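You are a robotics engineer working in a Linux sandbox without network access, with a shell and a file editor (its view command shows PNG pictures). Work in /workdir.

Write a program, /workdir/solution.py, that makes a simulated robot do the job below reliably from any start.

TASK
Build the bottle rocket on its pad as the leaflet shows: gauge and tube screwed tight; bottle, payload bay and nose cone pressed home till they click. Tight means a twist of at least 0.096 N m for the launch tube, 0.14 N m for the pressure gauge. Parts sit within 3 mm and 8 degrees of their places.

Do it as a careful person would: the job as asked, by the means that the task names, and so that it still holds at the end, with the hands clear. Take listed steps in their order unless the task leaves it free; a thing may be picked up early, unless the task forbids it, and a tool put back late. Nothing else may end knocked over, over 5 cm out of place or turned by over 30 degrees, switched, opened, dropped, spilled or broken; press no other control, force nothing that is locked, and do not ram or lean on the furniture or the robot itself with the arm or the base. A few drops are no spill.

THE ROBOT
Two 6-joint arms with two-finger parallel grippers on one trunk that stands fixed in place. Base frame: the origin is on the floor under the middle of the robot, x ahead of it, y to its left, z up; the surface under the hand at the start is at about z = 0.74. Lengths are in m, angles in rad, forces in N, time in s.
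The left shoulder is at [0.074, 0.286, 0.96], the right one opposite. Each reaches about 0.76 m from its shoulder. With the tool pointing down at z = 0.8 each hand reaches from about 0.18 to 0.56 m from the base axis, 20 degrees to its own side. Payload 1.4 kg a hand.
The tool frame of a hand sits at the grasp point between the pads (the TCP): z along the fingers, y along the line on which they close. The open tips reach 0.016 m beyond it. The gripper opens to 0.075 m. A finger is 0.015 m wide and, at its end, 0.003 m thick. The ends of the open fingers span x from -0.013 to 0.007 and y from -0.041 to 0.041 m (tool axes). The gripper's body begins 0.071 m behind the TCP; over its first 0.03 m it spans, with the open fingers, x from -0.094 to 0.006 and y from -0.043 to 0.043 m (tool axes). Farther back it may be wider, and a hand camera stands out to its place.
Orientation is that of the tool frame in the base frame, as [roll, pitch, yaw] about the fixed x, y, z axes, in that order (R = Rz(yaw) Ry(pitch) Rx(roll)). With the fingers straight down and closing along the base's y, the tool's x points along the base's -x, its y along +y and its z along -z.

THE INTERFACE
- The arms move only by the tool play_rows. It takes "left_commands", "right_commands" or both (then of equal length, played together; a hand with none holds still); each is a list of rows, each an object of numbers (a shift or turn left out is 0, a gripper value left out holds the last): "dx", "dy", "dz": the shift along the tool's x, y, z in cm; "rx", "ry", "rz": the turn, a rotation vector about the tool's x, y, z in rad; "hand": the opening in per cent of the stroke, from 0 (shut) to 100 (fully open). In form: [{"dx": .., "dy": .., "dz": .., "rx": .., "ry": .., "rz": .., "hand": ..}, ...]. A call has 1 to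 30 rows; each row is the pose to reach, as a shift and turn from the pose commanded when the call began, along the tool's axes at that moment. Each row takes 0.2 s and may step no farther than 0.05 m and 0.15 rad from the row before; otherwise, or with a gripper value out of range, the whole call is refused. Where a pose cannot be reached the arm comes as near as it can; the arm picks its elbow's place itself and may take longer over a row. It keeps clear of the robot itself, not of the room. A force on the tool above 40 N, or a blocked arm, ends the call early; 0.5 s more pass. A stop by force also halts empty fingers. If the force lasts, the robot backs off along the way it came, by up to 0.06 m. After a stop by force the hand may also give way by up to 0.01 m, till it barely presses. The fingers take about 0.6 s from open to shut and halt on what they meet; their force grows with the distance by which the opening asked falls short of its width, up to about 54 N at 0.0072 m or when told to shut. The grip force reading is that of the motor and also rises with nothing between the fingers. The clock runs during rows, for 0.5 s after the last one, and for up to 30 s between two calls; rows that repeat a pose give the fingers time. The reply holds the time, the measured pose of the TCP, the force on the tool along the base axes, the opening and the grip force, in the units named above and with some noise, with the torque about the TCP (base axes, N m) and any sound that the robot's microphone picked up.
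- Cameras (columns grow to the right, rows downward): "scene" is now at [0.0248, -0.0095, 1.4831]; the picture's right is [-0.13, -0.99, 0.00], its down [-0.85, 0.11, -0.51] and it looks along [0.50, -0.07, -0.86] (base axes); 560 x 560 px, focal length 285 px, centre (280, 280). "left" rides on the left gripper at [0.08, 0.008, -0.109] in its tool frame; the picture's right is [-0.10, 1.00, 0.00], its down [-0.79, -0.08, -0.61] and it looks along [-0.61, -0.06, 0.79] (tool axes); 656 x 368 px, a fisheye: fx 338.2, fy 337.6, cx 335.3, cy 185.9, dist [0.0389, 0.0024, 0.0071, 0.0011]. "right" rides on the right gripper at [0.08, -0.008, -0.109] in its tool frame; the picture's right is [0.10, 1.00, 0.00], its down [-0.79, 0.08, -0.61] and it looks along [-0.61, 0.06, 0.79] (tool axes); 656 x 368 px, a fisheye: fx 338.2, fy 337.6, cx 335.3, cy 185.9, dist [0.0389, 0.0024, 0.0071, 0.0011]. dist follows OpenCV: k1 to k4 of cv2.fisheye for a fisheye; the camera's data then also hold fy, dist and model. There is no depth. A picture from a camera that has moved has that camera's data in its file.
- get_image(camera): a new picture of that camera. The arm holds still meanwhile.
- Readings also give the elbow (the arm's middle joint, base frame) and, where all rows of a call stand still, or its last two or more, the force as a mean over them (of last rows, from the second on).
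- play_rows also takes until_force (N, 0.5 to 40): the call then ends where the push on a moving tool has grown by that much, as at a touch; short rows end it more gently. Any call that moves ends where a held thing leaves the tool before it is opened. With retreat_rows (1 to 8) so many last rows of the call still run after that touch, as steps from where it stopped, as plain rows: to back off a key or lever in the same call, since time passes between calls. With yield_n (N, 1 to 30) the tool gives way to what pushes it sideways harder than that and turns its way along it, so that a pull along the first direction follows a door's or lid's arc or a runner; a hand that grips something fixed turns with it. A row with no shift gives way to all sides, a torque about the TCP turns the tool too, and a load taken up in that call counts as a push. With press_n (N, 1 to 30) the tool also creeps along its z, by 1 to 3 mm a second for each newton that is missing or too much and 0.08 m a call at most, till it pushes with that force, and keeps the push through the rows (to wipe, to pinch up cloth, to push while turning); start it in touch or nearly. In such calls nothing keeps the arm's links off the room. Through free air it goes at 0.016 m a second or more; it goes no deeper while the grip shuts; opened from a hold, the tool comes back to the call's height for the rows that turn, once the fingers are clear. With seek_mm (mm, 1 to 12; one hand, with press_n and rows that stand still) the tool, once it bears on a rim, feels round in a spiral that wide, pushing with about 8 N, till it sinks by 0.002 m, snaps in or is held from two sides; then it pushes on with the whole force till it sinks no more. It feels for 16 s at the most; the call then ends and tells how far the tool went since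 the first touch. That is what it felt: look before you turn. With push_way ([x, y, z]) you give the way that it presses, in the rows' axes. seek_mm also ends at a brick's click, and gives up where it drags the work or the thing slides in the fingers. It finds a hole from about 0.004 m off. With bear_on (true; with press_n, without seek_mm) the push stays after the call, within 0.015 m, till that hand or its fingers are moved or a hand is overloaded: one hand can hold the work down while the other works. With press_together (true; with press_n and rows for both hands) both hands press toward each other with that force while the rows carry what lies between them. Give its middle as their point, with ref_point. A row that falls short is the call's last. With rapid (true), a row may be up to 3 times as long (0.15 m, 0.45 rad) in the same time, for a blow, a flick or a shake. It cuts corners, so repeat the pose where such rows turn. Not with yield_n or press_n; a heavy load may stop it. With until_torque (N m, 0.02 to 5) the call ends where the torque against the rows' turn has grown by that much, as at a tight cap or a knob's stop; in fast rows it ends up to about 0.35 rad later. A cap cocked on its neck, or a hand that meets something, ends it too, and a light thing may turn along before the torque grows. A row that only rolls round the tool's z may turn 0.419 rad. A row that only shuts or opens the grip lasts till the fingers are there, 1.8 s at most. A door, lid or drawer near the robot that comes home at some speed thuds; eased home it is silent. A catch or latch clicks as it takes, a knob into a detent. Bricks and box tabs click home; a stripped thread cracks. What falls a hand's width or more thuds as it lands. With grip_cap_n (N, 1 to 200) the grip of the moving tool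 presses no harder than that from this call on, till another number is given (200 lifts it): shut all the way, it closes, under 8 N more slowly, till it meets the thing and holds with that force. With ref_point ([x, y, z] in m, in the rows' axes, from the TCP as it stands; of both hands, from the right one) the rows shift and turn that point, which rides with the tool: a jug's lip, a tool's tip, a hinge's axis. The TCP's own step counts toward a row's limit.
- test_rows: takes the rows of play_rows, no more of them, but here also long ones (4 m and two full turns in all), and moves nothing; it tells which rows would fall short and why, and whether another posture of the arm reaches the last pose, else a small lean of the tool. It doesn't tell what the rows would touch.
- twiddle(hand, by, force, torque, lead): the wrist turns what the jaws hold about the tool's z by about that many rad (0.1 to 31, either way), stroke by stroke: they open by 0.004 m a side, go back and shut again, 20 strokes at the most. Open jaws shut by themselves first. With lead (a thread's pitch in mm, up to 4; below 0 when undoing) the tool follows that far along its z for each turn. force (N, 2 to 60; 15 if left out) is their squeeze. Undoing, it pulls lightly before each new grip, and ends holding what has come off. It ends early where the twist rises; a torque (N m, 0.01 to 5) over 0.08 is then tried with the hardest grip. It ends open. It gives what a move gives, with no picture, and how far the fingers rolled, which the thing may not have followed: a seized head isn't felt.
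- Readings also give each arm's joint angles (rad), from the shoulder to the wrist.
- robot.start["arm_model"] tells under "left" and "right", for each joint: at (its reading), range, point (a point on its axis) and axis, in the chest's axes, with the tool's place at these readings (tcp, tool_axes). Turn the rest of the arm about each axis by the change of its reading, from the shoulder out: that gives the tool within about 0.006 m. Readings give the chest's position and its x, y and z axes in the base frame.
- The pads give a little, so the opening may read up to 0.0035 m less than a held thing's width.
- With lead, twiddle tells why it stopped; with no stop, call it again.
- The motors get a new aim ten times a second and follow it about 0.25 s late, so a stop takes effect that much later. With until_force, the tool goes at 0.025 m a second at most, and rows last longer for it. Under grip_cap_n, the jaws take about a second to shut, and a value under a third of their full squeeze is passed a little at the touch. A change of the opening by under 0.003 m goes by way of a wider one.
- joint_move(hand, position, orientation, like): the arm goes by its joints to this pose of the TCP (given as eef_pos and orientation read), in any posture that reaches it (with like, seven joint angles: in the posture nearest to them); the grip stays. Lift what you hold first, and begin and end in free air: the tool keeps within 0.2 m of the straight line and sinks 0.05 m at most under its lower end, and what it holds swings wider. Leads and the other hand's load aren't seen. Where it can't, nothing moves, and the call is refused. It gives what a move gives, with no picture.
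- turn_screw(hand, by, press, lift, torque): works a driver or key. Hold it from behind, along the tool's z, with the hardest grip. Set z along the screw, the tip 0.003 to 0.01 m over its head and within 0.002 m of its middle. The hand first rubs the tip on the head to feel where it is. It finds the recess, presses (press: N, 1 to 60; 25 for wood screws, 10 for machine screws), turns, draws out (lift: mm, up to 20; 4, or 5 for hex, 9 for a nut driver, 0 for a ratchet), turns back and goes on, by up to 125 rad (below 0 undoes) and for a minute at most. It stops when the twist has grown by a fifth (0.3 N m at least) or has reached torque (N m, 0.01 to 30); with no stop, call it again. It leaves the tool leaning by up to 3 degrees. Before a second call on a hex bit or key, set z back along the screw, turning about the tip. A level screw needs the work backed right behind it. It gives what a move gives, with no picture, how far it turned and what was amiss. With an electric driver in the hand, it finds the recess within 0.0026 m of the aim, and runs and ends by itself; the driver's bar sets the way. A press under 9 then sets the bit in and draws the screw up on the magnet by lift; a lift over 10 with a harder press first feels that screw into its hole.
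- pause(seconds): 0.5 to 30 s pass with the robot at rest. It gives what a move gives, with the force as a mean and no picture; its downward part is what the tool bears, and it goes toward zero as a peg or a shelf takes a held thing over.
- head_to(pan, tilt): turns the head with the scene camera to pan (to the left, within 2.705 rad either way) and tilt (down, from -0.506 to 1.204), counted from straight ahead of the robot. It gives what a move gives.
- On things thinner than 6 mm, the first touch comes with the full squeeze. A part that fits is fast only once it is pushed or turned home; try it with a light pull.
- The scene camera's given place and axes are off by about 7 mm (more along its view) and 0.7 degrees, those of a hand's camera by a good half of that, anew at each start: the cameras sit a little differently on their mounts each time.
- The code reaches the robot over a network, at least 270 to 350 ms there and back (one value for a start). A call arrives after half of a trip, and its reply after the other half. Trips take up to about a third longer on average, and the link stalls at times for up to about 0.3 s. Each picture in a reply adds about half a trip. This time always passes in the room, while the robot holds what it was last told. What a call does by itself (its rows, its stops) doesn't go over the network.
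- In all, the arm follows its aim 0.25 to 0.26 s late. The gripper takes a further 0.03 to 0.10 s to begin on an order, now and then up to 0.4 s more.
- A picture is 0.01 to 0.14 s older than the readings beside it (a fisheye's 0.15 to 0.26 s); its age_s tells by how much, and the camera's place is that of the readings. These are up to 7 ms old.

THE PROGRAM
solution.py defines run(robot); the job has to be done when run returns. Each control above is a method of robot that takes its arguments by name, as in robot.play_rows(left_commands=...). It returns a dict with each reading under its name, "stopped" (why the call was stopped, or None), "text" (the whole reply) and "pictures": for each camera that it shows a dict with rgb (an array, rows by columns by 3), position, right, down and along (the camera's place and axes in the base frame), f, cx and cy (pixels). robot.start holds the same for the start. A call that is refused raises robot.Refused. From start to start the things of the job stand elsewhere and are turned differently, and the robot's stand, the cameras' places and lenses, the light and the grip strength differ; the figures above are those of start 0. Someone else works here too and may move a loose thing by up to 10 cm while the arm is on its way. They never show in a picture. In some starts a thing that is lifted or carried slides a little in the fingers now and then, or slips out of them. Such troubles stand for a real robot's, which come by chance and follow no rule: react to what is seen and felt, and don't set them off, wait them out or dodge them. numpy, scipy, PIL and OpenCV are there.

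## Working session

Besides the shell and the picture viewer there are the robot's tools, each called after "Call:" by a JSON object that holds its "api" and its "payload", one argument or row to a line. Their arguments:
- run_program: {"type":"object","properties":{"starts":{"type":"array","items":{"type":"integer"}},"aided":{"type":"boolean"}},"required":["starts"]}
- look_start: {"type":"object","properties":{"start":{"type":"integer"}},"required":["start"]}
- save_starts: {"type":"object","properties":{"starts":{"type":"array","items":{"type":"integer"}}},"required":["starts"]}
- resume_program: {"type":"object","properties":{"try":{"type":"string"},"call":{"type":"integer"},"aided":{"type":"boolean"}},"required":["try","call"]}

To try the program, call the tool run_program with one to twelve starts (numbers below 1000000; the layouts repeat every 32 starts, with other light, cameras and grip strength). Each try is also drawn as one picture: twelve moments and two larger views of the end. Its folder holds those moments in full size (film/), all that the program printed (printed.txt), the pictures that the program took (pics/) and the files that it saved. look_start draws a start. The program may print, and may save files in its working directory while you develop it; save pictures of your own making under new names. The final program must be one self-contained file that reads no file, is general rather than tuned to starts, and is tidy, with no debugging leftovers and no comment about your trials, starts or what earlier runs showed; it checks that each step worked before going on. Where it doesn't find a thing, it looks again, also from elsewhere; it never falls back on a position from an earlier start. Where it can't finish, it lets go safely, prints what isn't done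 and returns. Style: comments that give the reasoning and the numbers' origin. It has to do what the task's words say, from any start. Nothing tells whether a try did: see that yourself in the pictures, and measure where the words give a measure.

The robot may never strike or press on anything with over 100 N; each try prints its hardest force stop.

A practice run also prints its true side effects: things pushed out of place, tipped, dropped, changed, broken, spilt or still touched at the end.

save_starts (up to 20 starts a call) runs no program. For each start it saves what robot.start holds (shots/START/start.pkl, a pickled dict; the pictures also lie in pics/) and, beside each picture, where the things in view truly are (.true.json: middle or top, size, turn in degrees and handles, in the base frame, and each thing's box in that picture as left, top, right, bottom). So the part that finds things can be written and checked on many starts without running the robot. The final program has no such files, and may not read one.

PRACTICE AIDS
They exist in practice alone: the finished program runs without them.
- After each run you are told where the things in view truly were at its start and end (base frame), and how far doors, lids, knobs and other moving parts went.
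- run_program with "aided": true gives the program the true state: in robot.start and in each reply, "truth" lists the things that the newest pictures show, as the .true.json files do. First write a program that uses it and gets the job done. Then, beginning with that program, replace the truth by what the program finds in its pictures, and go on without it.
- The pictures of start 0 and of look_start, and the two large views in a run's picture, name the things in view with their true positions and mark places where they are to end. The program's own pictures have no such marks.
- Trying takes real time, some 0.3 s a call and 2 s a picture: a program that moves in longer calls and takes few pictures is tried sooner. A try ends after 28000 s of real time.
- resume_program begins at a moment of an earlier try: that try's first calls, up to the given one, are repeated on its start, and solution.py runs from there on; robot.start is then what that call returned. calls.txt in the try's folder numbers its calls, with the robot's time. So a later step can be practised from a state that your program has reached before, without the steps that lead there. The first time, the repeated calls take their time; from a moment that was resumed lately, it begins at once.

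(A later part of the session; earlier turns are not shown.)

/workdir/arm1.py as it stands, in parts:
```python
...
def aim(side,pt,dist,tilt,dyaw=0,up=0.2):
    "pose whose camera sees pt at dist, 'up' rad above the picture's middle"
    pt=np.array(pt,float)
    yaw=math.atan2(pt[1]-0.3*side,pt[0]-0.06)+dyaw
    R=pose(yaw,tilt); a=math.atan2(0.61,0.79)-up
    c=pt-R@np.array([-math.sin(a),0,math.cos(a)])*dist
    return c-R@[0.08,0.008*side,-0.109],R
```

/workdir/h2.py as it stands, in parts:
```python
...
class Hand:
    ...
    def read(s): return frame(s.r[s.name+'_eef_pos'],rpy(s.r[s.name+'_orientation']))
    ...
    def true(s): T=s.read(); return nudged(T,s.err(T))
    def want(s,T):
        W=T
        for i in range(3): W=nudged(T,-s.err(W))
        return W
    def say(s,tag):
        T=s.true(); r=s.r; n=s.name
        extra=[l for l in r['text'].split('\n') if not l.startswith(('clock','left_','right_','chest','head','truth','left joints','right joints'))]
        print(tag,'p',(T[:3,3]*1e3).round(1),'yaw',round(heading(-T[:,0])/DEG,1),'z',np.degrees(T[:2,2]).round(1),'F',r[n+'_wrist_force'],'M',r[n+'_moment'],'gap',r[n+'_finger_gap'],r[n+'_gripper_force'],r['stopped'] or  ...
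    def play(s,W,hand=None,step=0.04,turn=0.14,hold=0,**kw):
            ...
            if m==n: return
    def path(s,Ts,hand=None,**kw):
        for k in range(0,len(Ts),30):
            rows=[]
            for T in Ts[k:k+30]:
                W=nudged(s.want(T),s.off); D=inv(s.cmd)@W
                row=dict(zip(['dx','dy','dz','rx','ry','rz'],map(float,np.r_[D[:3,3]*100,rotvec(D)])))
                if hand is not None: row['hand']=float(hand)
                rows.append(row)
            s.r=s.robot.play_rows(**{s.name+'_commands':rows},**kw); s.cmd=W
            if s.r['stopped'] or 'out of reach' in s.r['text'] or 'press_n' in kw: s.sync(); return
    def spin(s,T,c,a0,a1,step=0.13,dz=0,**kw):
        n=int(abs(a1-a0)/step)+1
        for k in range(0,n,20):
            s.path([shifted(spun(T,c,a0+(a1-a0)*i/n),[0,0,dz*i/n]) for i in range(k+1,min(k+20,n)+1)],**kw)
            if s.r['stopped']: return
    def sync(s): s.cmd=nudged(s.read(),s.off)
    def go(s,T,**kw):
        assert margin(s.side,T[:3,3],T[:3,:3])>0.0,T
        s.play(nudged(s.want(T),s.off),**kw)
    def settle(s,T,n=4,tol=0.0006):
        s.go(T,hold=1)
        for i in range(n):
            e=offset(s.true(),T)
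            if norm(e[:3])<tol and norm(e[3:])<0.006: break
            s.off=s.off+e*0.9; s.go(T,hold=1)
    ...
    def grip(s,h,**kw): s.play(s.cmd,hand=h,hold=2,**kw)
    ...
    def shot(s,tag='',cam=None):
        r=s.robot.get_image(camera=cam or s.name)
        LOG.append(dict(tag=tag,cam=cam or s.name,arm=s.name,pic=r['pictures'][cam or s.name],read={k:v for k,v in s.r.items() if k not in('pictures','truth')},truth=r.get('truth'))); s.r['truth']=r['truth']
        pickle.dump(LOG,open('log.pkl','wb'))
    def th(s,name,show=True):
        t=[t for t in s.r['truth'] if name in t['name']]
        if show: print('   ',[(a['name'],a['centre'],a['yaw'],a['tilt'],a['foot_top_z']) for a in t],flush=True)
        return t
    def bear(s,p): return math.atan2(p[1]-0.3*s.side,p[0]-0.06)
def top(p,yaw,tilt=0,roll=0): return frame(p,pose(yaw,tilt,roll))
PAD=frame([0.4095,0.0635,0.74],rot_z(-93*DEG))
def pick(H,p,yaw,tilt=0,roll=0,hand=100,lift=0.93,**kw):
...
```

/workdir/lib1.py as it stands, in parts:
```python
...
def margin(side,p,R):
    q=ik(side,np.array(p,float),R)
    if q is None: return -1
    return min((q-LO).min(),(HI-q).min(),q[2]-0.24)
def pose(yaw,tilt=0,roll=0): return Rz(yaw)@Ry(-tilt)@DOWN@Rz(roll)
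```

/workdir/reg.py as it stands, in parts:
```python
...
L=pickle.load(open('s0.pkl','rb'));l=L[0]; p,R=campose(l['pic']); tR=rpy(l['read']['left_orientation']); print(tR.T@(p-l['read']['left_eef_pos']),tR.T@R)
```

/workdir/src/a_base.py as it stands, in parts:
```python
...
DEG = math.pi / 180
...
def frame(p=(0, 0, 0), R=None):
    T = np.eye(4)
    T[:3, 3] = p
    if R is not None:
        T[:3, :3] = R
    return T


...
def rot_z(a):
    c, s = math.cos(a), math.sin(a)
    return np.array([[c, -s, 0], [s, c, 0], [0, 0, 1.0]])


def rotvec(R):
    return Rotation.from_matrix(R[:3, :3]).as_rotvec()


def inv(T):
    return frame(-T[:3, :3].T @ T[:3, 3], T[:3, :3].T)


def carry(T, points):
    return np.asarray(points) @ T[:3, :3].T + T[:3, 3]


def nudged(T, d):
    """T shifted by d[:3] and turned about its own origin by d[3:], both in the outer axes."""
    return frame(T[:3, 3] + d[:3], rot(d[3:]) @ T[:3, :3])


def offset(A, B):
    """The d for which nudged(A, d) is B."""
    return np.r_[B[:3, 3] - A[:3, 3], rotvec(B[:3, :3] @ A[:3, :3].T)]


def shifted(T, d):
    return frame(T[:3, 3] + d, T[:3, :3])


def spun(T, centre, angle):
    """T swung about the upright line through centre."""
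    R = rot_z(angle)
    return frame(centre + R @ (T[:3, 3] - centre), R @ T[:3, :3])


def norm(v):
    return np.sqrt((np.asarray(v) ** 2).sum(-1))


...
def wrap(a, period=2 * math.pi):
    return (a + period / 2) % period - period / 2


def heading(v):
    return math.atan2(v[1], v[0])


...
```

```bash
cd /workdir && cut -c1-210 runs/011_start4/printed.txt | head -24
```

```text
start p [366.7 -17.1 794.6] yaw 40.1 z [-0.   0.1] F [0.7, -0.1, -1.1] M [-0.01, 0.01, 0.0] gap 0.0564 0.0  | 
    [('pressure gauge', [0.367, -0.017, 0.779], 179.0, 0, [0.765, 0.793])]
a=-1.79 p [366.1 -18.2 793.4] yaw -148.4 z [-0.3 -0.3] F [0.4, -2.5, 1.8] M [-0.04, 0.1, 0.1] gap 0.0386 16.7  | 
    [('pressure gauge', [0.367, -0.018, 0.778], -26.0, 0, [0.764, 0.792])]
a=-1.79 p [366.4 -18.7 790.6] yaw -148.7 z [-0.4 -0. ] F [-0.4, 0.0, 0.0] M [-0.04, 0.01, 0.08] gap 0.0388 17.0  | 
    [('pressure gauge', [0.367, -0.018, 0.777], 129.0, 0, [0.763, 0.791])]
a=0.35 p [365.9 -17.2 793.2] yaw -26.2 z [-0.3  0.3] F [2.5, -1.0, 0.4] M [-0.23, 0.1, -0.19] gap 0.0388 17.5 stopped in row 12 (left hand): the torque grew by the amount asked; the commanded pose is now the me
    [('pressure gauge', [0.367, -0.018, 0.776], 47.0, 0, [0.762, 0.79])]
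    [('launch pad', [0.406, 0.053, 0.761], -93.0, 0, [0.74, 0.782])]
a=0.97 p [365.1 -17.5 789.1] yaw 11.1 z [-0.2  0.5] F [-1.4, 1.2, 0.5] M [0.03, -0.08, 0.22] gap 0.0382 57.0  | 
a=0.94 p [365.2 -17.4 789.1] yaw 10.2 z [-0.2  0.4] F [-2.1, 0.9, -0.7] M [0.3, -0.03, 0.24] gap 0.0382 56.6  | 
a=0.91 p [365.3 -17.2 789.2] yaw 8.6 z [-0.3  0.5] F [-2.3, 1.1, 0.3] M [0.22, -0.01, 0.23] gap 0.0382 56.7  | 
a=0.88 p [365.2 -17.3 789.2] yaw 7.2 z [-0.3  0.4] F [-1.7, -0.3, -0.2] M [0.29, 0.03, 0.23] gap 0.0382 57.0  | 
    [('pressure gauge', [0.368, -0.018, 0.776], 42.0, 0, [0.762, 0.79])]
    [('launch pad', [0.406, 0.053, 0.761], -93.0, 0, [0.74, 0.782])]
a=0.85 p [365.4 -17.2 789.2] yaw 5.3 z [-0.3  0.5] F [-2.1, 0.9, 0.8] M [0.21, 0.03, 0.23] gap 0.0382 56.4  | 
a=0.82 p [365.3 -17.1 789.2] yaw 3.9 z [-0.3  0.4] F [-2.3, 1.7, -0.4] M [0.32, -0.07, 0.42] gap 0.0382 57.1  | 
a=0.79 p [365.1 -17.2 789.1] yaw 3.3 z [-0.5  0.6] F [-2.6, 2.4, 1.1] M [-0.17, -0.21, 0.61] gap 0.0382 57.3  | 
a=0.76 p [364.9 -17.2 789.1] yaw 2.7 z [-0.9  0.6] F [-4.0, 2.2, 0.3] M [-0.15, -0.18, 0.7] gap 0.0382 56.6  | 
    [('pressure gauge', [0.367, -0.017, 0.776], 38.0, 0, [0.762, 0.79])]
    [('launch pad', [0.407, 0.053, 0.761], -94.0, 0, [0.74, 0.782])]
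a=0.73 p [364.9 -16.5 789. ] yaw 1.5 z [-1.   0.7] F [-4.1, 1.6, 0.9] M [-0.03, -0.18, 0.8] gap 0.0382 57.2  | 
a=0.70 p [364.7 -15.3 789.1] yaw -0.1 z [-1.1  0.8] F [-1.5, 0.8, 1.0] M [0.07, -0.15, 0.79] gap 0.0382 56.6  | 
a=0.67 p [364.4 -13.9 789.2] yaw -2.0 z [-1.1  1. ] F [-2.5, 1.7, 0.7] M [-0.01, -0.17, 0.8] gap 0.0384 57.4  | 
```

```bash
cd /workdir && python3 - <<'E'
s=open('h2.py').read()
s=s.replace("def sync(s): s.cmd=nudged(s.read(),s.off)","def sync(s): s.cmd=s.read()")
s=s.replace("r['stopped'] or '','|',","'|',")
s=s.replace("print('   ',[(a['name'],a['centre'],a['yaw'],a['tilt'],a['foot_top_z']) for a in t],flush=True)","print('    ',[(a['name'],a['centre'],a['yaw'],a['tilt'],a['foot_top_z']) for a in t],flush=True)")
s=s[:s.index("PAD=frame")]+'''
def socket(H):
    t=H.th('launch pad',False)[0]; return carry(frame([*t['centre'][:2],0.74],rot_z(t['yaw']*DEG)),[-.0373,0,0])
def tilt_for(H,pts,least=0):
    for t in np.arange(least,1.3,0.05):
        if all(margin(H.side,p,pose(H.bear(p),t))>0.06 for p in pts): return t
def travel(H,T,z):
    A=H.true(); t=math.acos(-A[2,2]); 
    H.go(frame([*A[:2,3],max(z,A[2,3])],A[:3,:3])); H.go(frame([*T[:2,3],max(z,T[2,3])],T[:3,:3]))
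def park(H): 
    A=H.true(); H.go(shifted(A,-A[:3,2]*0.05),hand=None); travel(H,top([0.25,0.5*H.side,0.98],H.side*0.6),min(0.98,A[2,3]+0.1))
def fetch(H,name,h,goal,zover,lift=0.92,yaw=None,hand=100,least=0,cap=30):
    """grip h over the foot; carry the foot to goal at height zover"""
    t=H.th(name)[0]; p=np.array([*t['centre'][:2],t['foot_top_z'][0]+h]); lift=max(lift,zover+h)
    tilt=tilt_for(H,[p,[*p[:2],lift],[*goal[:2],lift]],least); print('tilt',tilt)
    T=top(p,H.bear(p) if yaw is None else yaw,tilt)
    H.go(frame([*p[:2],max(lift,0.92)],pose(H.bear(p),max(tilt,tilt_for(H,[[*p[:2],0.92]])))),hand=hand); H.settle(shifted(T,[0,0,0.04]),n=1); H.settle(T); H.grip(0,grip_cap_n=cap); H.say('shut')
    H.go(shifted(T,[0,0,0.03]),step=0.01); H.go(frame([*p[:2],lift],T[:3,:3]))
    G=top([*goal[:2],zover+h],H.bear(goal),tilt); H.go(frame([*goal[:2],lift],G[:3,:3])); H.settle(G); H.shot(name)
    c=H.th(name)[0]; G[:3,3]+=np.r_[goal[:2]-c['centre'][:2],zover-c['foot_top_z'][0]]; H.settle(G); H.shot(name); H.th(name); H.say('over'); return G
def lower(H,name,G,depth,f=6,step=0.01):
    n=int(depth/step)+1; H.path([shifted(G,[0,0,-depth*i/n]) for i in range(1,n+1)],until_force=f); H.say('low'); H.shot(name); H.th(name)
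'''
open('h2.py','w').write(s)
E
cat > e2.py <<'E'
def run(robot):
    R=Hand(robot,'right'); L=Hand(robot,'left')
    for A in (L,R): A.go(top([0.25,0.5*A.side,0.98],A.side*0.6))
    L.shot('all','scene'); S=socket(L); print(S); ALL=L.r['truth']
    G=fetch(L,'launch tube',0.08,S,0.79); lower(L,'launch tube',G,0.035)
    c=np.array(L.th('launch tube')[0]['centre']); L.grip(45); L.shot(); c=np.array(L.th('launch tube')[0]['centre']); a=0
    for k in range(9):
        T=top([S[0],S[1],c[2]+0.035],L.bear(c)); L.spin(T,S,a,1.8); a=1.8; L.settle(spun(T,S,a),n=1); L.grip(0,grip_cap_n=25); T[2,3]-=0.005
        L.spin(T,S,a,-1.8,until_torque=0.15); a=wrap(heading(-L.true()[:,0])-L.bear(c)); L.say(f'a={a:.2f}')
        st=L.r['stopped']
        L.shot(); c=np.array(L.th('launch tube')[0]['centre'])
        if st: break
        L.grip(45)
    L.grip(45); T=top([S[0],S[1],c[2]+0.035],L.bear(c)); L.spin(T,S,a,1.); a=1.; L.settle(spun(T,S,a),n=1); L.grip(0,grip_cap_n=200); T[2,3]-=0.004
    for j in range(14):
        L.path([spun(T,S,a-0.03)]*3); a-=0.03; L.say(f'a={a:.2f}')
        if L.r['left_moment'][2]>0.45: break
    L.grip(60); L.shot(); L.th('launch tube'); park(L); L.shot('all','scene')
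E
cat lib1.py src/a_base.py h2.py e2.py > solution.py
```

```text
(no output)
```

Call:
{"api": "run_program", "payload": {
  "starts": [4],
  "aided": true
}}

```text
start 4: the program crashed; ended at 42 s after 29 calls; force stops 0; side effects: none; picture: runs/012_start4/film.png
truly, at the start (base frame, m): launch pad middle [0.406, 0.054, 0.761], turned -93.0 degrees; neck seal middle [0.559, -0.006, 0.744], turned 157.0 degrees; release collar middle [0.281, -0.129, 0.763], turned 116.0 degrees; fin can middle [0.268, 0.211, 0.771], turned -78.0 degrees; rocket fin middle [0.381, -0.229, 0.778], turned -58.0 degrees; rocket fin middle [0.417, -0.207, 0.778], turned -58.0 degrees; rocket fin middle [0.453, -0.185, 0.778], turned -58.0 degrees; rocket fin middle [0.488, -0.163, 0.778], turned -58.0 degrees; ballast weight middle [0.247, -0.224, 0.749], turned -4.0 degrees; rolled parachute middle [0.366, -0.31, 0.757], turned -109.0 degrees; launch tube middle [0.546, 0.273, 0.793], turned -130.0 degrees; rocket bottle middle [0.406, 0.398, 0.809], turned 91.0 degrees; payload bay middle [0.578, -0.201, 0.756], turned -76.0 degrees; nose cone middle [0.355, -0.403, 0.786], turned 166.0 degrees; pressure gauge middle [0.319, 0.326, 0.754], turned 107.0 degrees; fin holder middle [0.433, -0.194, 0.747], turned -58.0 degrees
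truly, at the end (base frame, m): launch pad middle [0.406, 0.054, 0.761], turned -93.0 degrees; neck seal middle [0.559, -0.006, 0.744], turned 157.0 degrees; release collar middle [0.281, -0.129, 0.763], turned 116.0 degrees; fin can middle [0.268, 0.211, 0.771], turned -78.0 degrees; rocket fin middle [0.381, -0.229, 0.778], turned -58.0 degrees; rocket fin middle [0.417, -0.207, 0.778], turned -58.0 degrees; rocket fin middle [0.453, -0.185, 0.778], turned -58.0 degrees; rocket fin middle [0.488, -0.163, 0.778], turned -58.0 degrees; ballast weight middle [0.247, -0.224, 0.749], turned -4.0 degrees; rolled parachute middle [0.366, -0.31, 0.757], turned -109.0 degrees; launch tube middle [0.409, 0.091, 0.82], turned -153.0 degrees; payload bay middle [0.578, -0.201, 0.756], turned -76.0 degrees; nose cone middle [0.355, -0.403, 0.786], turned 166.0 degrees; pressure gauge middle [0.319, 0.326, 0.754], turned 107.0 degrees; bottle holder middle [0.578, 0.311, 0.751], turned -129.0 degrees; fin holder middle [0.433, -0.194, 0.747], turned -58.0 degrees
[0.408  0.0912 0.74  ]
     [('launch tube', [0.546, 0.273, 0.793], -130.0, 0, [0.746, 0.841])]
tilt 0.2
shut p [546.  272.8 825.8] yaw -3.0 z [11.4 -0.4] F [-1.1, -0.1, -0.4] M [0.0, -0.03, -0.01] gap 0.0183 26.9 | 
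     [('launch tube', [0.409, 0.091, 0.835], -154.0, 2, [0.788, 0.883])]
     [('launch tube', [0.408, 0.091, 0.838], -154.0, 2, [0.79, 0.886])]
over p [406.9  91.4 871.9] yaw -31.0 z [ 9.9 -5.6] F [0.5, -0.7, -0.3] M [-0.02, -0.01, -0.04] gap 0.0183 26.8 | 
low p [408.7  91.6 853.6] yaw -31.0 z [10.7 -5.8] F [-0.8, 0.1, -0.2] M [0.05, 0.01, 0.03] gap 0.0183 26.7 | stopped in row 4 (left hand): the force on the tool changed by as much as was asked; the commanded pose now lies on the row's line, as far along as the tool got
     [('launch tube', [0.409, 0.091, 0.82], -153.0, 0, [0.772, 0.867])]
     [('launch tube', [0.409, 0.091, 0.82], -153.0, 0, [0.772, 0.867])]
     [('launch tube', [0.409, 0.091, 0.82], -153.0, 0, [0.772, 0.867])]
Traceback (most recent call last):
  File "solution.py", line 264, in run
    T=top([S[0],S[1],c[2]+0.035],L.bear(c)); L.spin(T,S,a,1.8); a=1.8; L.settle(spun(T,S,a),n=1); L.grip(0,grip_cap_n=25); T[2,3]-=0.005
                                             ~~~~~~^^^^^^^^^^^
  File "solution.py", line 209, in spin
    s.path([shifted(spun(T,c,a0+(a1-a0)*i/n),[0,0,dz*i/n]) for i in range(k+1,min(k+20,n)+1)],**kw)
    ~~~~~~^^^^^^^^^^^^^^^^^^^^^^^^^^^^^^^^^^^^^^^^^^^^^^^^^^^^^^^^^^^^^^^^^^^^^^^^^^^^^^^^^^^^^^^^^
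  File "solution.py", line 204, in path
    s.r=s.robot.play_rows(**{s.name+'_commands':rows},**kw); s.cmd=W
        ~~~~~~~~~~~~~~~~~^^^^^^^^^^^^^^^^^^^^^^^^^^^^^^^^^^
Refused: row 1 steps farther than a row can; nothing moved
```

```bash
cd /workdir && cut -c1-210 runs/012_start4/printed.txt | head -24; tail -3 runs/012_start4/calls.txt
```

```text
[0.408  0.0912 0.74  ]
     [('launch tube', [0.546, 0.273, 0.793], -130.0, 0, [0.746, 0.841])]
tilt 0.2
shut p [546.  272.8 825.8] yaw -3.0 z [11.4 -0.4] F [-1.1, -0.1, -0.4] M [0.0, -0.03, -0.01] gap 0.0183 26.9 | 
     [('launch tube', [0.409, 0.091, 0.835], -154.0, 2, [0.788, 0.883])]
     [('launch tube', [0.408, 0.091, 0.838], -154.0, 2, [0.79, 0.886])]
over p [406.9  91.4 871.9] yaw -31.0 z [ 9.9 -5.6] F [0.5, -0.7, -0.3] M [-0.02, -0.01, -0.04] gap 0.0183 26.8 | 
low p [408.7  91.6 853.6] yaw -31.0 z [10.7 -5.8] F [-0.8, 0.1, -0.2] M [0.05, 0.01, 0.03] gap 0.0183 26.7 | stopped in row 4 (left hand): the force on the tool changed by as much as was asked; the commanded po
     [('launch tube', [0.409, 0.091, 0.82], -153.0, 0, [0.772, 0.867])]
     [('launch tube', [0.409, 0.091, 0.82], -153.0, 0, [0.772, 0.867])]
     [('launch tube', [0.409, 0.091, 0.82], -153.0, 0, [0.772, 0.867])]
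Traceback (most recent call last):
  File "solution.py", line 264, in run
    T=top([S[0],S[1],c[2]+0.035],L.bear(c)); L.spin(T,S,a,1.8); a=1.8; L.settle(spun(T,S,a),n=1); L.grip(0,grip_cap_n=25); T[2,3]-=0.005
                                             ~~~~~~^^^^^^^^^^^
  File "solution.py", line 209, in spin
    s.path([shifted(spun(T,c,a0+(a1-a0)*i/n),[0,0,dz*i/n]) for i in range(k+1,min(k+20,n)+1)],**kw)
    ~~~~~~^^^^^^^^^^^^^^^^^^^^^^^^^^^^^^^^^^^^^^^^^^^^^^^^^^^^^^^^^^^^^^^^^^^^^^^^^^^^^^^^^^^^^^^^^
  File "solution.py", line 204, in path
    s.r=s.robot.play_rows(**{s.name+'_commands':rows},**kw); s.cmd=W
26 39.3 s get_image
27 41.3 s play_rows
28 41.6 s get_image
```

```bash
cd /workdir && python3 - <<'E'
s=open('h2.py').read()
a=s.index("    def path(s"); b=s.index("    def spin(s")
s=s[:a]+'''    def path(s,Ts,hand=None,**kw):
        Ws=[]; A=s.cmd
        for T in Ts:
            W=nudged(s.want(T),s.off); d=offset(A,W); n=int(max(norm(d[:3])/0.045,norm(d[3:])/0.145))+1
            Ws+=[nudged(A,d*i/n) for i in range(1,n+1)]; A=W
        for k in range(0,len(Ws),30):
            rows=[]
            for W in Ws[k:k+30]:
                D=inv(s.cmd)@W
                row=dict(zip(['dx','dy','dz','rx','ry','rz'],map(float,np.r_[D[:3,3]*100,rotvec(D)])))
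                if hand is not None: row['hand']=float(hand)
                rows.append(row)
            s.r=s.robot.play_rows(**{s.name+'_commands':rows},**kw); s.cmd=W
            if s.r['stopped'] or 'out of reach' in s.r['text'] or 'press_n' in kw: s.sync(); return
'''+s[b:]
s=s.replace("' '.join(extra)[:400]","' '.join(extra).replace('the commanded pose','cmd').replace('stopped in ','').replace('the force on the tool changed by as much as was asked','FORCE').replace(\"now lies on the row's line, as far along as the tool got\",'online')[:300]")
open('h2.py','w').write(s)
s=open('e2.py').read()
a=s.index("    for A in (L,R)"); b=s.index("    for k in range(9)")
s=s[:a]+"    L.shot(); S=socket(L); c=np.array(L.th('launch tube')[0]['centre']); a=0\n"+s[b:]
open('e2.py','w').write(s)
E
cat lib1.py src/a_base.py h2.py e2.py > solution.py
```

```text
(no output)
```

Call:
{"api": "resume_program", "payload": {
  "try": "012_start4",
  "call": 27,
  "aided": true
}}

```text
start 4: the program ran to its end; ended at 157 s after 55 calls; force stops 0; side effects: none; picture: runs/013_start4/film.png
truly, at the start (base frame, m): launch pad middle [0.406, 0.054, 0.761], turned -93.0 degrees; neck seal middle [0.559, -0.006, 0.744], turned 157.0 degrees; release collar middle [0.281, -0.129, 0.763], turned 116.0 degrees; fin can middle [0.268, 0.211, 0.771], turned -78.0 degrees; rocket fin middle [0.381, -0.229, 0.778], turned -58.0 degrees; rocket fin middle [0.417, -0.207, 0.778], turned -58.0 degrees; rocket fin middle [0.453, -0.185, 0.778], turned -58.0 degrees; rocket fin middle [0.488, -0.163, 0.778], turned -58.0 degrees; ballast weight middle [0.247, -0.224, 0.749], turned -4.0 degrees; rolled parachute middle [0.366, -0.31, 0.757], turned -109.0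 degrees; launch tube middle [0.546, 0.273, 0.793], turned -130.0 degrees; rocket bottle middle [0.406, 0.398, 0.809], turned 91.0 degrees; payload bay middle [0.578, -0.201, 0.756], turned -76.0 degrees; nose cone middle [0.355, -0.403, 0.786], turned 166.0 degrees; pressure gauge middle [0.319, 0.326, 0.754], turned 107.0 degrees; fin holder middle [0.433, -0.194, 0.747], turned -58.0 degrees
truly, at the end (base frame, m): launch pad middle [0.407, 0.054, 0.761], turned -94.0 degrees; neck seal middle [0.559, -0.006, 0.744], turned 157.0 degrees; release collar middle [0.281, -0.129, 0.763], turned 116.0 degrees; fin can middle [0.268, 0.211, 0.771], turned -78.0 degrees; rocket fin middle [0.381, -0.229, 0.778], turned -58.0 degrees; rocket fin middle [0.417, -0.207, 0.778], turned -58.0 degrees; rocket fin middle [0.453, -0.185, 0.778], turned -58.0 degrees; rocket fin middle [0.488, -0.163, 0.778], turned -58.0 degrees; ballast weight middle [0.247, -0.224, 0.749], turned -4.0 degrees; rolled parachute middle [0.366, -0.31, 0.757], turned -109.0 degrees; launch tube middle [0.409, 0.092, 0.814], turned -154.0 degrees; rocket bottle middle [0.406, 0.398, 0.809], turned 91.0 degrees; payload bay middle [0.578, -0.201, 0.756], turned -76.0 degrees; nose cone middle [0.355, -0.403, 0.786], turned 166.0 degrees; pressure gauge middle [0.319, 0.326, 0.754], turned 107.0 degrees; fin holder middle [0.433, -0.194, 0.747], turned -58.0 degrees
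     [('launch tube', [0.409, 0.091, 0.82], -153.0, 0, [0.772, 0.867])]
a=-1.79 p [409.2  92.4 853.1] yaw -133.3 z [0.1 0.1] F [2.0, -1.3, 1.9] M [0.05, 0.02, 0.03] gap 0.0186 21.8 | 
     [('launch tube', [0.409, 0.092, 0.818], 1.0, 0, [0.77, 0.865])]
a=-1.79 p [409.4  92.6 853.2] yaw -133.2 z [ 0.  -0.1] F [1.5, -1.4, 2.0] M [-0.02, 0.08, 0.03] gap 0.0185 21.7 | 
     [('launch tube', [0.409, 0.091, 0.816], 154.0, 0, [0.769, 0.864])]
a=-1.78 p [409.2  92.3 850. ] yaw -132.9 z [0.  0.3] F [-0.2, 0.3, -0.4] M [-0.25, -0.12, 0.06] gap 0.0185 22.7 | 
     [('launch tube', [0.409, 0.091, 0.815], -51.0, 0, [0.767, 0.862])]
a=0.07 p [406.   93.3 849. ] yaw -26.7 z [-0.3  0. ] F [0.2, 1.1, 0.6] M [-0.02, 0.03, -0.1] gap 0.0186 20.6 | row 15 (left hand): the torque grew by the amount asked; cmd is now the measured one
     [('launch tube', [0.409, 0.092, 0.814], -149.0, 0, [0.766, 0.861])]
a=0.97 p [407.   92.7 850.1] yaw 26.4 z [0.2 0.4] F [-0.5, 0.1, 0.8] M [0.1, 0.03, 0.16] gap 0.0182 57.4 | 
a=0.94 p [407.1  93.  850. ] yaw 25.1 z [0.3 0.2] F [-0.6, -0.4, 1.5] M [0.14, 0.05, 0.16] gap 0.0182 57.3 | 
a=0.91 p [406.9  92.7 850. ] yaw 23.1 z [0.3 0.1] F [-0.5, 0.2, 0.1] M [0.23, 0.01, 0.16] gap 0.0182 57.3 | 
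a=0.88 p [406.9  92.7 849.9] yaw 21.6 z [0.3 0.2] F [-1.9, 0.6, 0.4] M [0.07, 0.0, 0.13] gap 0.0182 56.7 | 
a=0.85 p [406.8  92.3 849.9] yaw 20.8 z [-0.   0.2] F [-3.2, 0.3, 0.2] M [-0.07, -0.15, 0.34] gap 0.0182 57.0 | 
a=0.82 p [407.   92.3 850. ] yaw 19.3 z [-0.1  0.1] F [-0.3, -0.5, 0.1] M [-0.02, -0.06, 0.37] gap 0.0181 57.3 | 
a=0.79 p [407.1  92.4 850. ] yaw 18.0 z [ 0. -0.] F [-0.4, -0.3, 0.2] M [0.12, 0.06, 0.32] gap 0.0181 56.9 | 
a=0.76 p [407.1  92.5 850. ] yaw 16.1 z [-0.1 -0.2] F [0.7, -0.2, 1.0] M [0.2, 0.16, 0.35] gap 0.0181 57.2 | 
a=0.73 p [407.   92.4 850. ] yaw 14.8 z [ 0.1 -0.2] F [0.3, 0.2, 1.0] M [0.16, 0.12, 0.4] gap 0.0181 56.7 | 
a=0.70 p [407.4  92.2 850.1] yaw 13.2 z [-0.2 -0.2] F [0.9, -0.5, 2.3] M [0.1, 0.04, 0.44] gap 0.0181 56.8 | 
a=0.67 p [407.4  92.3 850.1] yaw 12.1 z [-0.2 -0.2] F [-0.6, -1.2, 0.7] M [0.18, 0.14, 0.5] gap 0.0181 57.6 | 
     [('launch tube', [0.409, 0.092, 0.814], -154.0, 0, [0.766, 0.861])]
```

```bash
cd /workdir && cut -c1-180 runs/013_start4/printed.txt | head -14; tail -3 runs/013_start4/calls.txt
```

```text
     [('launch tube', [0.409, 0.091, 0.82], -153.0, 0, [0.772, 0.867])]
a=-1.79 p [409.2  92.4 853.1] yaw -133.3 z [0.1 0.1] F [2.0, -1.3, 1.9] M [0.05, 0.02, 0.03] gap 0.0186 21.8 | 
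     [('launch tube', [0.409, 0.092, 0.818], 1.0, 0, [0.77, 0.865])]
a=-1.79 p [409.4  92.6 853.2] yaw -133.2 z [ 0.  -0.1] F [1.5, -1.4, 2.0] M [-0.02, 0.08, 0.03] gap 0.0185 21.7 | 
     [('launch tube', [0.409, 0.091, 0.816], 154.0, 0, [0.769, 0.864])]
a=-1.78 p [409.2  92.3 850. ] yaw -132.9 z [0.  0.3] F [-0.2, 0.3, -0.4] M [-0.25, -0.12, 0.06] gap 0.0185 22.7 | 
     [('launch tube', [0.409, 0.091, 0.815], -51.0, 0, [0.767, 0.862])]
a=0.07 p [406.   93.3 849. ] yaw -26.7 z [-0.3  0. ] F [0.2, 1.1, 0.6] M [-0.02, 0.03, -0.1] gap 0.0186 20.6 | row 15 (left hand): the torque grew by the amount asked; cmd is now t
     [('launch tube', [0.409, 0.092, 0.814], -149.0, 0, [0.766, 0.861])]
a=0.97 p [407.   92.7 850.1] yaw 26.4 z [0.2 0.4] F [-0.5, 0.1, 0.8] M [0.1, 0.03, 0.16] gap 0.0182 57.4 | 
a=0.94 p [407.1  93.  850. ] yaw 25.1 z [0.3 0.2] F [-0.6, -0.4, 1.5] M [0.14, 0.05, 0.16] gap 0.0182 57.3 | 
a=0.91 p [406.9  92.7 850. ] yaw 23.1 z [0.3 0.1] F [-0.5, 0.2, 0.1] M [0.23, 0.01, 0.16] gap 0.0182 57.3 | 
a=0.88 p [406.9  92.7 849.9] yaw 21.6 z [0.3 0.2] F [-1.9, 0.6, 0.4] M [0.07, 0.0, 0.13] gap 0.0182 56.7 | 
a=0.85 p [406.8  92.3 849.9] yaw 20.8 z [-0.   0.2] F [-3.2, 0.3, 0.2] M [-0.07, -0.15, 0.34] gap 0.0182 57.0 | 
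80 152.8 s play_rows
81 156.1 s play_rows
82 156.4 s get_image
```

```bash
cd /workdir && python3 - <<'E'
s=open('h2.py').read()
s=s.replace("least=0,cap=30):","least=0,cap=30,deep=0):")
s=s.replace("T=top(p,H.bear(p) if yaw is None else yaw,tilt)","K=frame([0,0,-deep]); T=top(p,H.bear(p) if yaw is None else yaw,tilt)@K")
s=s.replace("G=top([*goal[:2],zover+h],H.bear(goal),tilt);","G=top([*goal[:2],zover+h],H.bear(goal) if gyaw is None else gyaw,tilt)@K;").replace("deep=0):","deep=0,gyaw=None):")
s=s.replace("    t=H.th(name)[0]; p=np.array([*t","    H.shot('all','scene'); t=H.th(name)[0]; p=np.array([*t")
s+='''
def leave(H,hand,z):
    H.grip(hand); A=H.true(); A[2,3]=z; H.go(A); H.shot('left')
'''
open('h2.py','w').write(s)
E
cat > e2.py <<'E'
def run(robot):
    R=Hand(robot,'right'); L=Hand(robot,'left')
    L.shot('all','scene'); S=np.array(L.th('launch tube')[0]['centre'])
    G=fetch(L,'neck seal',0.006,S,0.868,hand=70,least=0.42,cap=4,deep=0.012); lower(L,'neck seal',G,0.03,f=4); G[2,3]-=0.03; lower(L,'neck seal',G,0.06,f=4)
    leave(L,60,0.9); L.th('seal'); park(L)
    G=fetch(R,'release collar',0.035,S,0.868,least=0.4,cap=15,deep=0.005); lower(R,'release collar',G,0.08,f=5); G[2,3]-=0.08; lower(R,'release collar',G,0.04,f=5)
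    leave(R,90,0.9); R.th('collar'); R.th('seal'); park(R)
    L.shot('all','scene'); t=L.th('fin can')[0]; b=L.bear(t['centre']); y=b+wrap(t['yaw']*DEG+math.pi/4-b,math.pi/2); print(y,b)
    b=L.bear(S); gy=b+wrap(-94*DEG+math.pi/4-b,math.pi/2)
    G=fetch(L,'fin can',0.05,S,0.868,yaw=y,gyaw=gy,least=0.1,cap=15,deep=0.005); lower(L,'fin can',G,0.05,f=5); G[2,3]-=0.05; lower(L,'fin can',G,0.04,f=5)
    T=L.true()
    for a in (0.1,0.2,0.3,0.2,0.1,0): L.path([spun(T,S,a)]*2); L.say(a)
    leave(L,100,0.92); L.th('fin can'); L.th('collar'); park(L); L.shot('all','scene')
E
cat lib1.py src/a_base.py h2.py e2.py > solution.py
```

```text
(no output)
```

Call:
{"api": "resume_program", "payload": {
  "try": "013_start4",
  "call": 81,
  "aided": true
}}

```text
start 4: the program crashed; ended at 278 s after 85 calls; force stops 1, the hardest at 40 N; side effects: none; picture: runs/014_start4/film.png
truly, at the start (base frame, m): launch pad middle [0.406, 0.054, 0.761], turned -93.0 degrees; neck seal middle [0.559, -0.006, 0.744], turned 157.0 degrees; release collar middle [0.281, -0.129, 0.763], turned 116.0 degrees; fin can middle [0.268, 0.211, 0.771], turned -78.0 degrees; rocket fin middle [0.381, -0.229, 0.778], turned -58.0 degrees; rocket fin middle [0.417, -0.207, 0.778], turned -58.0 degrees; rocket fin middle [0.453, -0.185, 0.778], turned -58.0 degrees; rocket fin middle [0.488, -0.163, 0.778], turned -58.0 degrees; ballast weight middle [0.247, -0.224, 0.749], turned -4.0 degrees; rolled parachute middle [0.366, -0.31, 0.757], turned -109.0 degrees; launch tube middle [0.546, 0.273, 0.793], turned -130.0 degrees; rocket bottle middle [0.406, 0.398, 0.809], turned 91.0 degrees; payload bay middle [0.578, -0.201, 0.756], turned -76.0 degrees; nose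 cone middle [0.355, -0.403, 0.786], turned 166.0 degrees; pressure gauge middle [0.319, 0.326, 0.754], turned 107.0 degrees; fin holder middle [0.433, -0.194, 0.747], turned -58.0 degrees
truly, at the end (base frame, m): launch pad middle [0.407, 0.054, 0.761], turned -94.0 degrees; neck seal middle [0.409, 0.092, 0.786], turned 163.0 degrees; release collar middle [0.408, 0.092, 0.785], turned 131.0 degrees; fin can middle [0.254, 0.26, 0.771], turned -76.0 degrees; rocket fin middle [0.381, -0.229, 0.778], turned -58.0 degrees; rocket fin middle [0.417, -0.207, 0.778], turned -58.0 degrees; rocket fin middle [0.453, -0.185, 0.778], turned -58.0 degrees; rocket fin middle [0.488, -0.163, 0.778], turned -58.0 degrees; ballast weight middle [0.247, -0.224, 0.749], turned -4.0 degrees; rolled parachute middle [0.366, -0.31, 0.757], turned -109.0 degrees; launch tube middle [0.409, 0.092, 0.814], turned -154.0 degrees; payload bay middle [0.578, -0.201, 0.756], turned -76.0 degrees; nose cone middle [0.355, -0.403, 0.786], turned 166.0 degrees; pressure gauge middle [0.319, 0.326, 0.754], turned 107.0 degrees; bottle holder middle [0.578, 0.311, 0.751], turned -129.0 degrees; fin holder middle [0.433, -0.194, 0.747], turned -58.0 degrees
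68 10.0 | stops so far: 1, the hardest at 40 N
     [('release collar', [0.411, 0.093, 0.893], 126.0, 0, [0.87, 0.916])]
     [('release collar', [0.409, 0.09, 0.887], 126.0, 0, [0.864, 0.91])]
over p [405.6  89.7 906.1] yaw 48.4 z [14.7 16.6] F [2.4, 1.9, 0.3] M [0.01, 0.04, 0.03] gap 0.0468 10.9 | stops so far: 1, the hardest at 40 N
low p [405.8  89.2 899.7] yaw 48.4 z [14.9 16.8] F [2.4, 2.7, 1.2] M [-0.05, 0.07, 0.01] gap 0.0468 9.7 | stops so far: 1, the hardest at 40 N row 2 (right hand): FORCE; cmd online
     [('release collar', [0.409, 0.09, 0.881], 126.0, 0, [0.858, 0.904])]
low p [406.6  88.1 895.5] yaw 48.3 z [15.  16.6] F [-0.6, -0.6, 0.6] M [-0.04, 0.0, 0.02] gap 0.0468 9.6 | stops so far: 1, the hardest at 40 N row 1 (right hand): FORCE; cmd online
     [('release collar', [0.409, 0.09, 0.877], 126.0, 0, [0.854, 0.9])]
     [('release collar', [0.408, 0.092, 0.785], 131.0, 0, [0.762, 0.808])]
     [('neck seal', [0.409, 0.092, 0.786], 163.0, 0, [0.782, 0.79])]
     [('fin can', [0.268, 0.211, 0.771], -78.0, 0, [0.74, 0.803])]
-0.5759586531581287 -0.40431140329743476
     [('fin can', [0.268, 0.211, 0.771], -78.0, 0, [0.74, 0.803])]
tilt 0.1
shut p [267.5 210.3 796.2] yaw -33.3 z [ 5.  -3.5] F [-1.2, -1.2, 0.1] M [-0.04, -0.02, -0.02] gap 0.0007 0.0 | stops so far: 1, the hardest at 40 N
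     [('fin can', [0.254, 0.26, 0.771], -76.0, 0, [0.74, 0.803])]
Traceback (most recent call last):
  File "solution.py", line 273, in run
    G=fetch(L,'fin can',0.05,S,0.868,yaw=y,gyaw=gy,least=0.1,cap=15,deep=0.005); lower(L,'fin can',G,0.05,f=5); G[2,3]-=0.05; lower(L,'fin can',G,0.04,f=5)
  File "solution.py", line 258, in fetch
    c=H.th(name)[0]; G[:3,3]+=np.r_[goal[:2]-c['centre'][:2],zover-c['foot_top_z'][0]]; H.settle(G); H.shot(name); H.th(name); H.say('over'); return G
                                                                                        ~~~~~~~~^^^
  File "solution.py", line 220, in settle
    s.go(T,hold=1)
    ~~~~^^^^^^^^^^
  File "solution.py", line 217, in go
    assert margin(s.side,T[:3,3],T[:3,:3])>0.0,T
           ^^^^^^^^^^^^^^^^^^^^^^^^^^^^^^^^^^^
AssertionError: [[-0.6528  0.7547  0.0655  0.5637]
 [ 0.7509  0.6561 -0.0753 -0.0756]
 [-0.0998  0.     -0.995   1.051 ]
 [ 0.      0.      0.      1.    ]]
```

```bash
cd /workdir && cut -c1-180 runs/014_start4/printed.txt | head -24; tail -3 runs/014_start4/calls.txt
```

```text
     [('launch tube', [0.409, 0.092, 0.814], -154.0, 0, [0.766, 0.861])]
     [('neck seal', [0.559, -0.006, 0.744], 157.0, 0, [0.74, 0.748])]
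tilt 0.57
shut p [559.8  -3.4 759.2] yaw -31.9 z [ 27.7 -16.4] F [-3.1, 1.0, 7.7] M [0.13, 0.04, 0.08] gap 0.0239 4.0 | stops so far: 1, the hardest at 40 N
     [('neck seal', [0.402, 0.095, 0.873], 162.0, 6, [0.866, 0.879])]
     [('neck seal', [0.409, 0.092, 0.875], 162.0, 6, [0.869, 0.881])]
over p [410.2  92.  886.3] yaw -31.0 z [ 26.7 -16. ] F [-1.2, 0.6, -0.2] M [-0.01, 0.01, 0.0] gap 0.0239 3.4 | stops so far: 1, the hardest at 40 N
low p [410.4  90.9 876.4] yaw -31.0 z [ 26.6 -16. ] F [0.0, 1.1, -0.1] M [-0.07, 0.01, -0.05] gap 0.0239 3.4 | stops so far: 1, the hardest at 40 N row 3 (left hand): FORCE; cmd on
     [('neck seal', [0.409, 0.091, 0.866], 162.0, 8, [0.859, 0.872])]
low p [410.7  91.5 876. ] yaw -31.0 z [ 26.7 -16. ] F [-0.6, 0.7, 0.8] M [-0.01, 0.02, -0.02] gap 0.0239 3.6 | stops so far: 1, the hardest at 40 N row 1 (left hand): FORCE; cmd on
     [('neck seal', [0.409, 0.092, 0.865], 162.0, 8, [0.858, 0.872])]
     [('neck seal', [0.409, 0.091, 0.786], 162.0, 0, [0.782, 0.79])]
     [('release collar', [0.281, -0.129, 0.763], 116.0, 0, [0.74, 0.786])]
tilt 0.4
shut p [ 279.  -129.8  779.1] yaw 37.8 z [17.5 13.8] F [-0.5, 0.5, 0.1] M [0.01, 0.02, 0.03] gap 0.0468 10.0 | stops so far: 1, the hardest at 40 N
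     [('release collar', [0.411, 0.093, 0.893], 126.0, 0, [0.87, 0.916])]
     [('release collar', [0.409, 0.09, 0.887], 126.0, 0, [0.864, 0.91])]
over p [405.6  89.7 906.1] yaw 48.4 z [14.7 16.6] F [2.4, 1.9, 0.3] M [0.01, 0.04, 0.03] gap 0.0468 10.9 | stops so far: 1, the hardest at 40 N
low p [405.8  89.2 899.7] yaw 48.4 z [14.9 16.8] F [2.4, 2.7, 1.2] M [-0.05, 0.07, 0.01] gap 0.0468 9.7 | stops so far: 1, the hardest at 40 N row 2 (right hand): FORCE; cmd online
     [('release collar', [0.409, 0.09, 0.881], 126.0, 0, [0.858, 0.904])]
low p [406.6  88.1 895.5] yaw 48.3 z [15.  16.6] F [-0.6, -0.6, 0.6] M [-0.04, 0.0, 0.02] gap 0.0468 9.6 | stops so far: 1, the hardest at 40 N row 1 (right hand): FORCE; cmd onlin
     [('release collar', [0.409, 0.09, 0.877], 126.0, 0, [0.854, 0.9])]
     [('release collar', [0.408, 0.092, 0.785], 131.0, 0, [0.762, 0.808])]
     [('neck seal', [0.409, 0.092, 0.786], 163.0, 0, [0.782, 0.79])]
164 276.6 s play_rows
165 277.8 s play_rows
166 278.2 s get_image
```

```bash
cd /workdir && python3 - <<'E'
s=open('h2.py').read()
s=s.replace("'left joints','right joints')","'left joints','right joints','stops so far')")
s=s.replace("    H.shot('all','scene'); t=H.th(name)[0]; p=","    t=t or H.th(name)[0]; p=").replace("gyaw=None):","gyaw=None,t=None):")
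s+='''
def down(H,name,G,depth,step=0.01,most=8):
    G=G.copy()
    for i in range(int(round(depth/step))):
        G[2,3]-=step; H.path([G]*2); lag=H.true()[2,3]-G[2,3]
        if lag>0.003 or 'click' in H.r['text']: H.say(f'lag {lag*1e3:.1f}')
        if H.r[H.name+'_wrist_force'][2]>most: break
    H.shot(name); H.th(name); return G
'''
open('h2.py','w').write(s)
E
cat > e2.py <<'E'
def run(robot):
    R=Hand(robot,'right'); L=Hand(robot,'left')
    L.grip(100); L.go(top([0.3,0.3,0.93],0,0.1)); park(L)
    L.shot('all','scene'); S=np.array(L.th('launch tube')[0]['centre'])
    t=L.th('fin can')[0]; b=L.bear(t['centre']); y=b+wrap(t['yaw']*DEG+math.pi/4-b,math.pi/2); print(y,b)
    b=L.bear(S); gy=b+wrap(-94*DEG+math.pi/4-b,math.pi/2)
    G=fetch(L,'fin can',0.05,S,0.868,yaw=y,gyaw=gy,least=0.1,cap=15,deep=0.005); down(L,'fin can',G,0.1,most=4)
    T=L.true()
    for a in (0.1,0.2,0.3,0.2,0.1,0): L.path([spun(T,S,a)]*2); L.say(a)
    leave(L,100,0.92); L.th('fin can'); L.th('collar')
    for d,tl in ((0.15,0.1),(0.15,0.7)):
        p,Q=aim(1,[S[0],S[1],0.85],d,tl,0,0.35); L.go(frame(p,Q),hold=2); L.shot('can on')
    park(L); L.shot('all','scene')
E
sed -n '/^def aim/,$p' arm1.py >> h2.py
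cat lib1.py src/a_base.py h2.py e2.py > solution.py
```

```text
(no output)
```

Call:
{"api": "resume_program", "payload": {
  "try": "014_start4",
  "call": 165,
  "aided": true
}}

```text
start 4: the program ran to its end; ended at 352 s after 55 calls; force stops 1, the hardest at 40 N; side effects: none; picture: runs/015_start4/film.png
truly, at the start (base frame, m): launch pad middle [0.406, 0.054, 0.761], turned -93.0 degrees; neck seal middle [0.559, -0.006, 0.744], turned 157.0 degrees; release collar middle [0.281, -0.129, 0.763], turned 116.0 degrees; fin can middle [0.268, 0.211, 0.771], turned -78.0 degrees; rocket fin middle [0.381, -0.229, 0.778], turned -58.0 degrees; rocket fin middle [0.417, -0.207, 0.778], turned -58.0 degrees; rocket fin middle [0.453, -0.185, 0.778], turned -58.0 degrees; rocket fin middle [0.488, -0.163, 0.778], turned -58.0 degrees; ballast weight middle [0.247, -0.224, 0.749], turned -4.0 degrees; rolled parachute middle [0.366, -0.31, 0.757], turned -109.0 degrees; launch tube middle [0.546, 0.273, 0.793], turned -130.0 degrees; rocket bottle middle [0.406, 0.398, 0.809], turned 91.0 degrees; payload bay middle [0.578, -0.201, 0.756], turned -76.0 degrees; nose cone middle [0.355, -0.403, 0.786], turned 166.0 degrees; pressure gauge middle [0.319, 0.326, 0.754], turned 107.0 degrees; fin holder middle [0.433, -0.194, 0.747], turned -58.0 degrees
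truly, at the end (base frame, m): launch pad middle [0.407, 0.054, 0.761], turned -94.0 degrees; release collar middle [0.409, 0.092, 0.785], turned 131.0 degrees; fin can middle [0.409, 0.092, 0.831], turned -94.0 degrees; rocket fin middle [0.381, -0.229, 0.778], turned -58.0 degrees; rocket fin middle [0.417, -0.207, 0.778], turned -58.0 degrees; rocket fin middle [0.453, -0.185, 0.778], turned -58.0 degrees; rocket fin middle [0.488, -0.163, 0.778], turned -58.0 degrees; ballast weight middle [0.247, -0.224, 0.749], turned -4.0 degrees; rolled parachute middle [0.366, -0.31, 0.757], turned -109.0 degrees; launch tube middle [0.409, 0.092, 0.814], turned -154.0 degrees; rocket bottle middle [0.406, 0.398, 0.809], turned 91.0 degrees; payload bay middle [0.578, -0.201, 0.756], turned -76.0 degrees; nose cone middle [0.355, -0.403, 0.786], turned 166.0 degrees; pressure gauge middle [0.319, 0.326, 0.754], turned 107.0 degrees; fin holder middle [0.433, -0.194, 0.747], turned -58.0 degrees; bottle holder middle [0.578, 0.311, 0.751], turned -129.0 degrees
ch tube', [0.409, 0.092, 0.814], -154.0, 0, [0.766, 0.861])]
     [('fin can', [0.254, 0.26, 0.771], -76.0, 0, [0.74, 0.803])]
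-0.5410520681182422 -0.20333608402827563
     [('fin can', [0.254, 0.26, 0.771], -76.0, 0, [0.74, 0.803])]
tilt 0.1
shut p [253.4 260.1 795. ] yaw -30.9 z [ 4.8 -2.9] F [-0.8, 0.4, -0.1] M [0.01, 0.01, -0.03] gap 0.0631 14.4 | 
     [('fin can', [0.41, 0.092, 0.898], -95.0, 0, [0.866, 0.929])]
     [('fin can', [0.408, 0.093, 0.902], -95.0, 0, [0.87, 0.933])]
over p [407.2  92.7 925.5] yaw -49.1 z [ 3.7 -4.3] F [-0.6, 1.1, -0.9] M [-0.02, 0.0, -0.02] gap 0.0631 14.3 | 
lag 3.6 p [407.8  91.7 918.6] yaw -49.1 z [ 4.  -4.6] F [2.4, -3.1, 0.9] M [-0.01, 0.0, 0.02] gap 0.0631 13.9 | 
lag 4.8 p [408.1  92.4 909.8] yaw -49.1 z [ 4.  -4.5] F [1.0, -0.8, -0.1] M [0.01, 0.0, -0.02] gap 0.0631 13.8 | 
lag 6.5 p [408.2  91.9 901.4] yaw -49.1 z [ 4.3 -4.7] F [-0.4, 0.3, 0.6] M [0.03, 0.01, 0.02] gap 0.0631 13.5 | 
lag 5.0 p [408.5  91.7 890. ] yaw -49.1 z [ 4.2 -4.6] F [-0.3, 0.4, 0.0] M [-0.01, -0.03, -0.02] gap 0.0631 14.1 | 
lag 5.2 p [408.8  91.8 880.2] yaw -49.1 z [ 4.3 -4.7] F [0.1, 0.8, -0.8] M [0.01, 0.0, -0.04] gap 0.0631 14.1 | 
lag 6.1 p [408.7  91.9 871.1] yaw -49.1 z [ 4.2 -4.6] F [-0.5, 0.0, 0.0] M [0.01, 0.01, 0.01] gap 0.0631 14.0 | 
lag 6.1 p [408.9  92.8 861.1] yaw -48.9 z [ 4.2 -4.6] F [-1.6, 1.6, -0.4] M [0.04, 0.01, -0.03] gap 0.0631 13.3 | 
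lag 9.6 p [409.   91.4 854.6] yaw -49.1 z [ 4.3 -4.7] F [3.1, -1.8, 3.7] M [0.01, 0.05, -0.02] gap 0.0631 13.7 | 
lag 18.1 p [411.4  88.9 853. ] yaw -49.2 z [ 4.8 -5.3] F [2.3, -1.6, 7.2] M [-0.05, 0.0, -0.03] gap 0.0631 13.5 | 
     [('fin can', [0.411, 0.091, 0.833], -95.0, 4, [0.798, 0.868])]
0.1 p [410.4  88.5 854.3] yaw -43.9 z [ 5.3 -4.8] F [-0.6, -0.3, -1.2] M [-0.01, -0.01, -0.01] gap 0.0631 13.4 | 
0.2 p [411.   88.5 855.4] yaw -38.4 z [ 5.8 -4.2] F [-0.3, 0.8, -0.8] M [0.02, 0.0, -0.02] gap 0.0631 13.9 | 
0.3 p [411.3  87.5 856. ] yaw -32.4 z [ 6.5 -3.5] F [3.1, -1.2, -1.1] M [-0.01, 0.03, -0.06] gap 0.0631 13.6 | 
0.2 p [411.9  88.8 855.8] yaw -37.4 z [ 6.  -4.1] F [-5.5, 3.4, -1.0] M [0.01, -0.02, 0.04] gap 0.0631 13.7 | 
0.1 p [411.3  88.8 854.7] yaw -43.0 z [ 5.6 -4.8] F [1.1, -0.1, -0.7] M [0.01, 0.02, 0.04] gap 0.0631 14.1 | 
0 p [411.5  88.5 855.1] yaw -48.7 z [ 5.2 -5.2] F [1.9, -0.3, -1.0] M [0.0, 0.02, 0.03] gap 0.0631 13.6 | 
     [('fin can', [0.409, 0.092, 0.831], -94.0, 0, [0.8, 0.863])]
     [('release collar', [0.409, 0.092, 0.785], 131.0, 0, [0.762, 0.808])]
```

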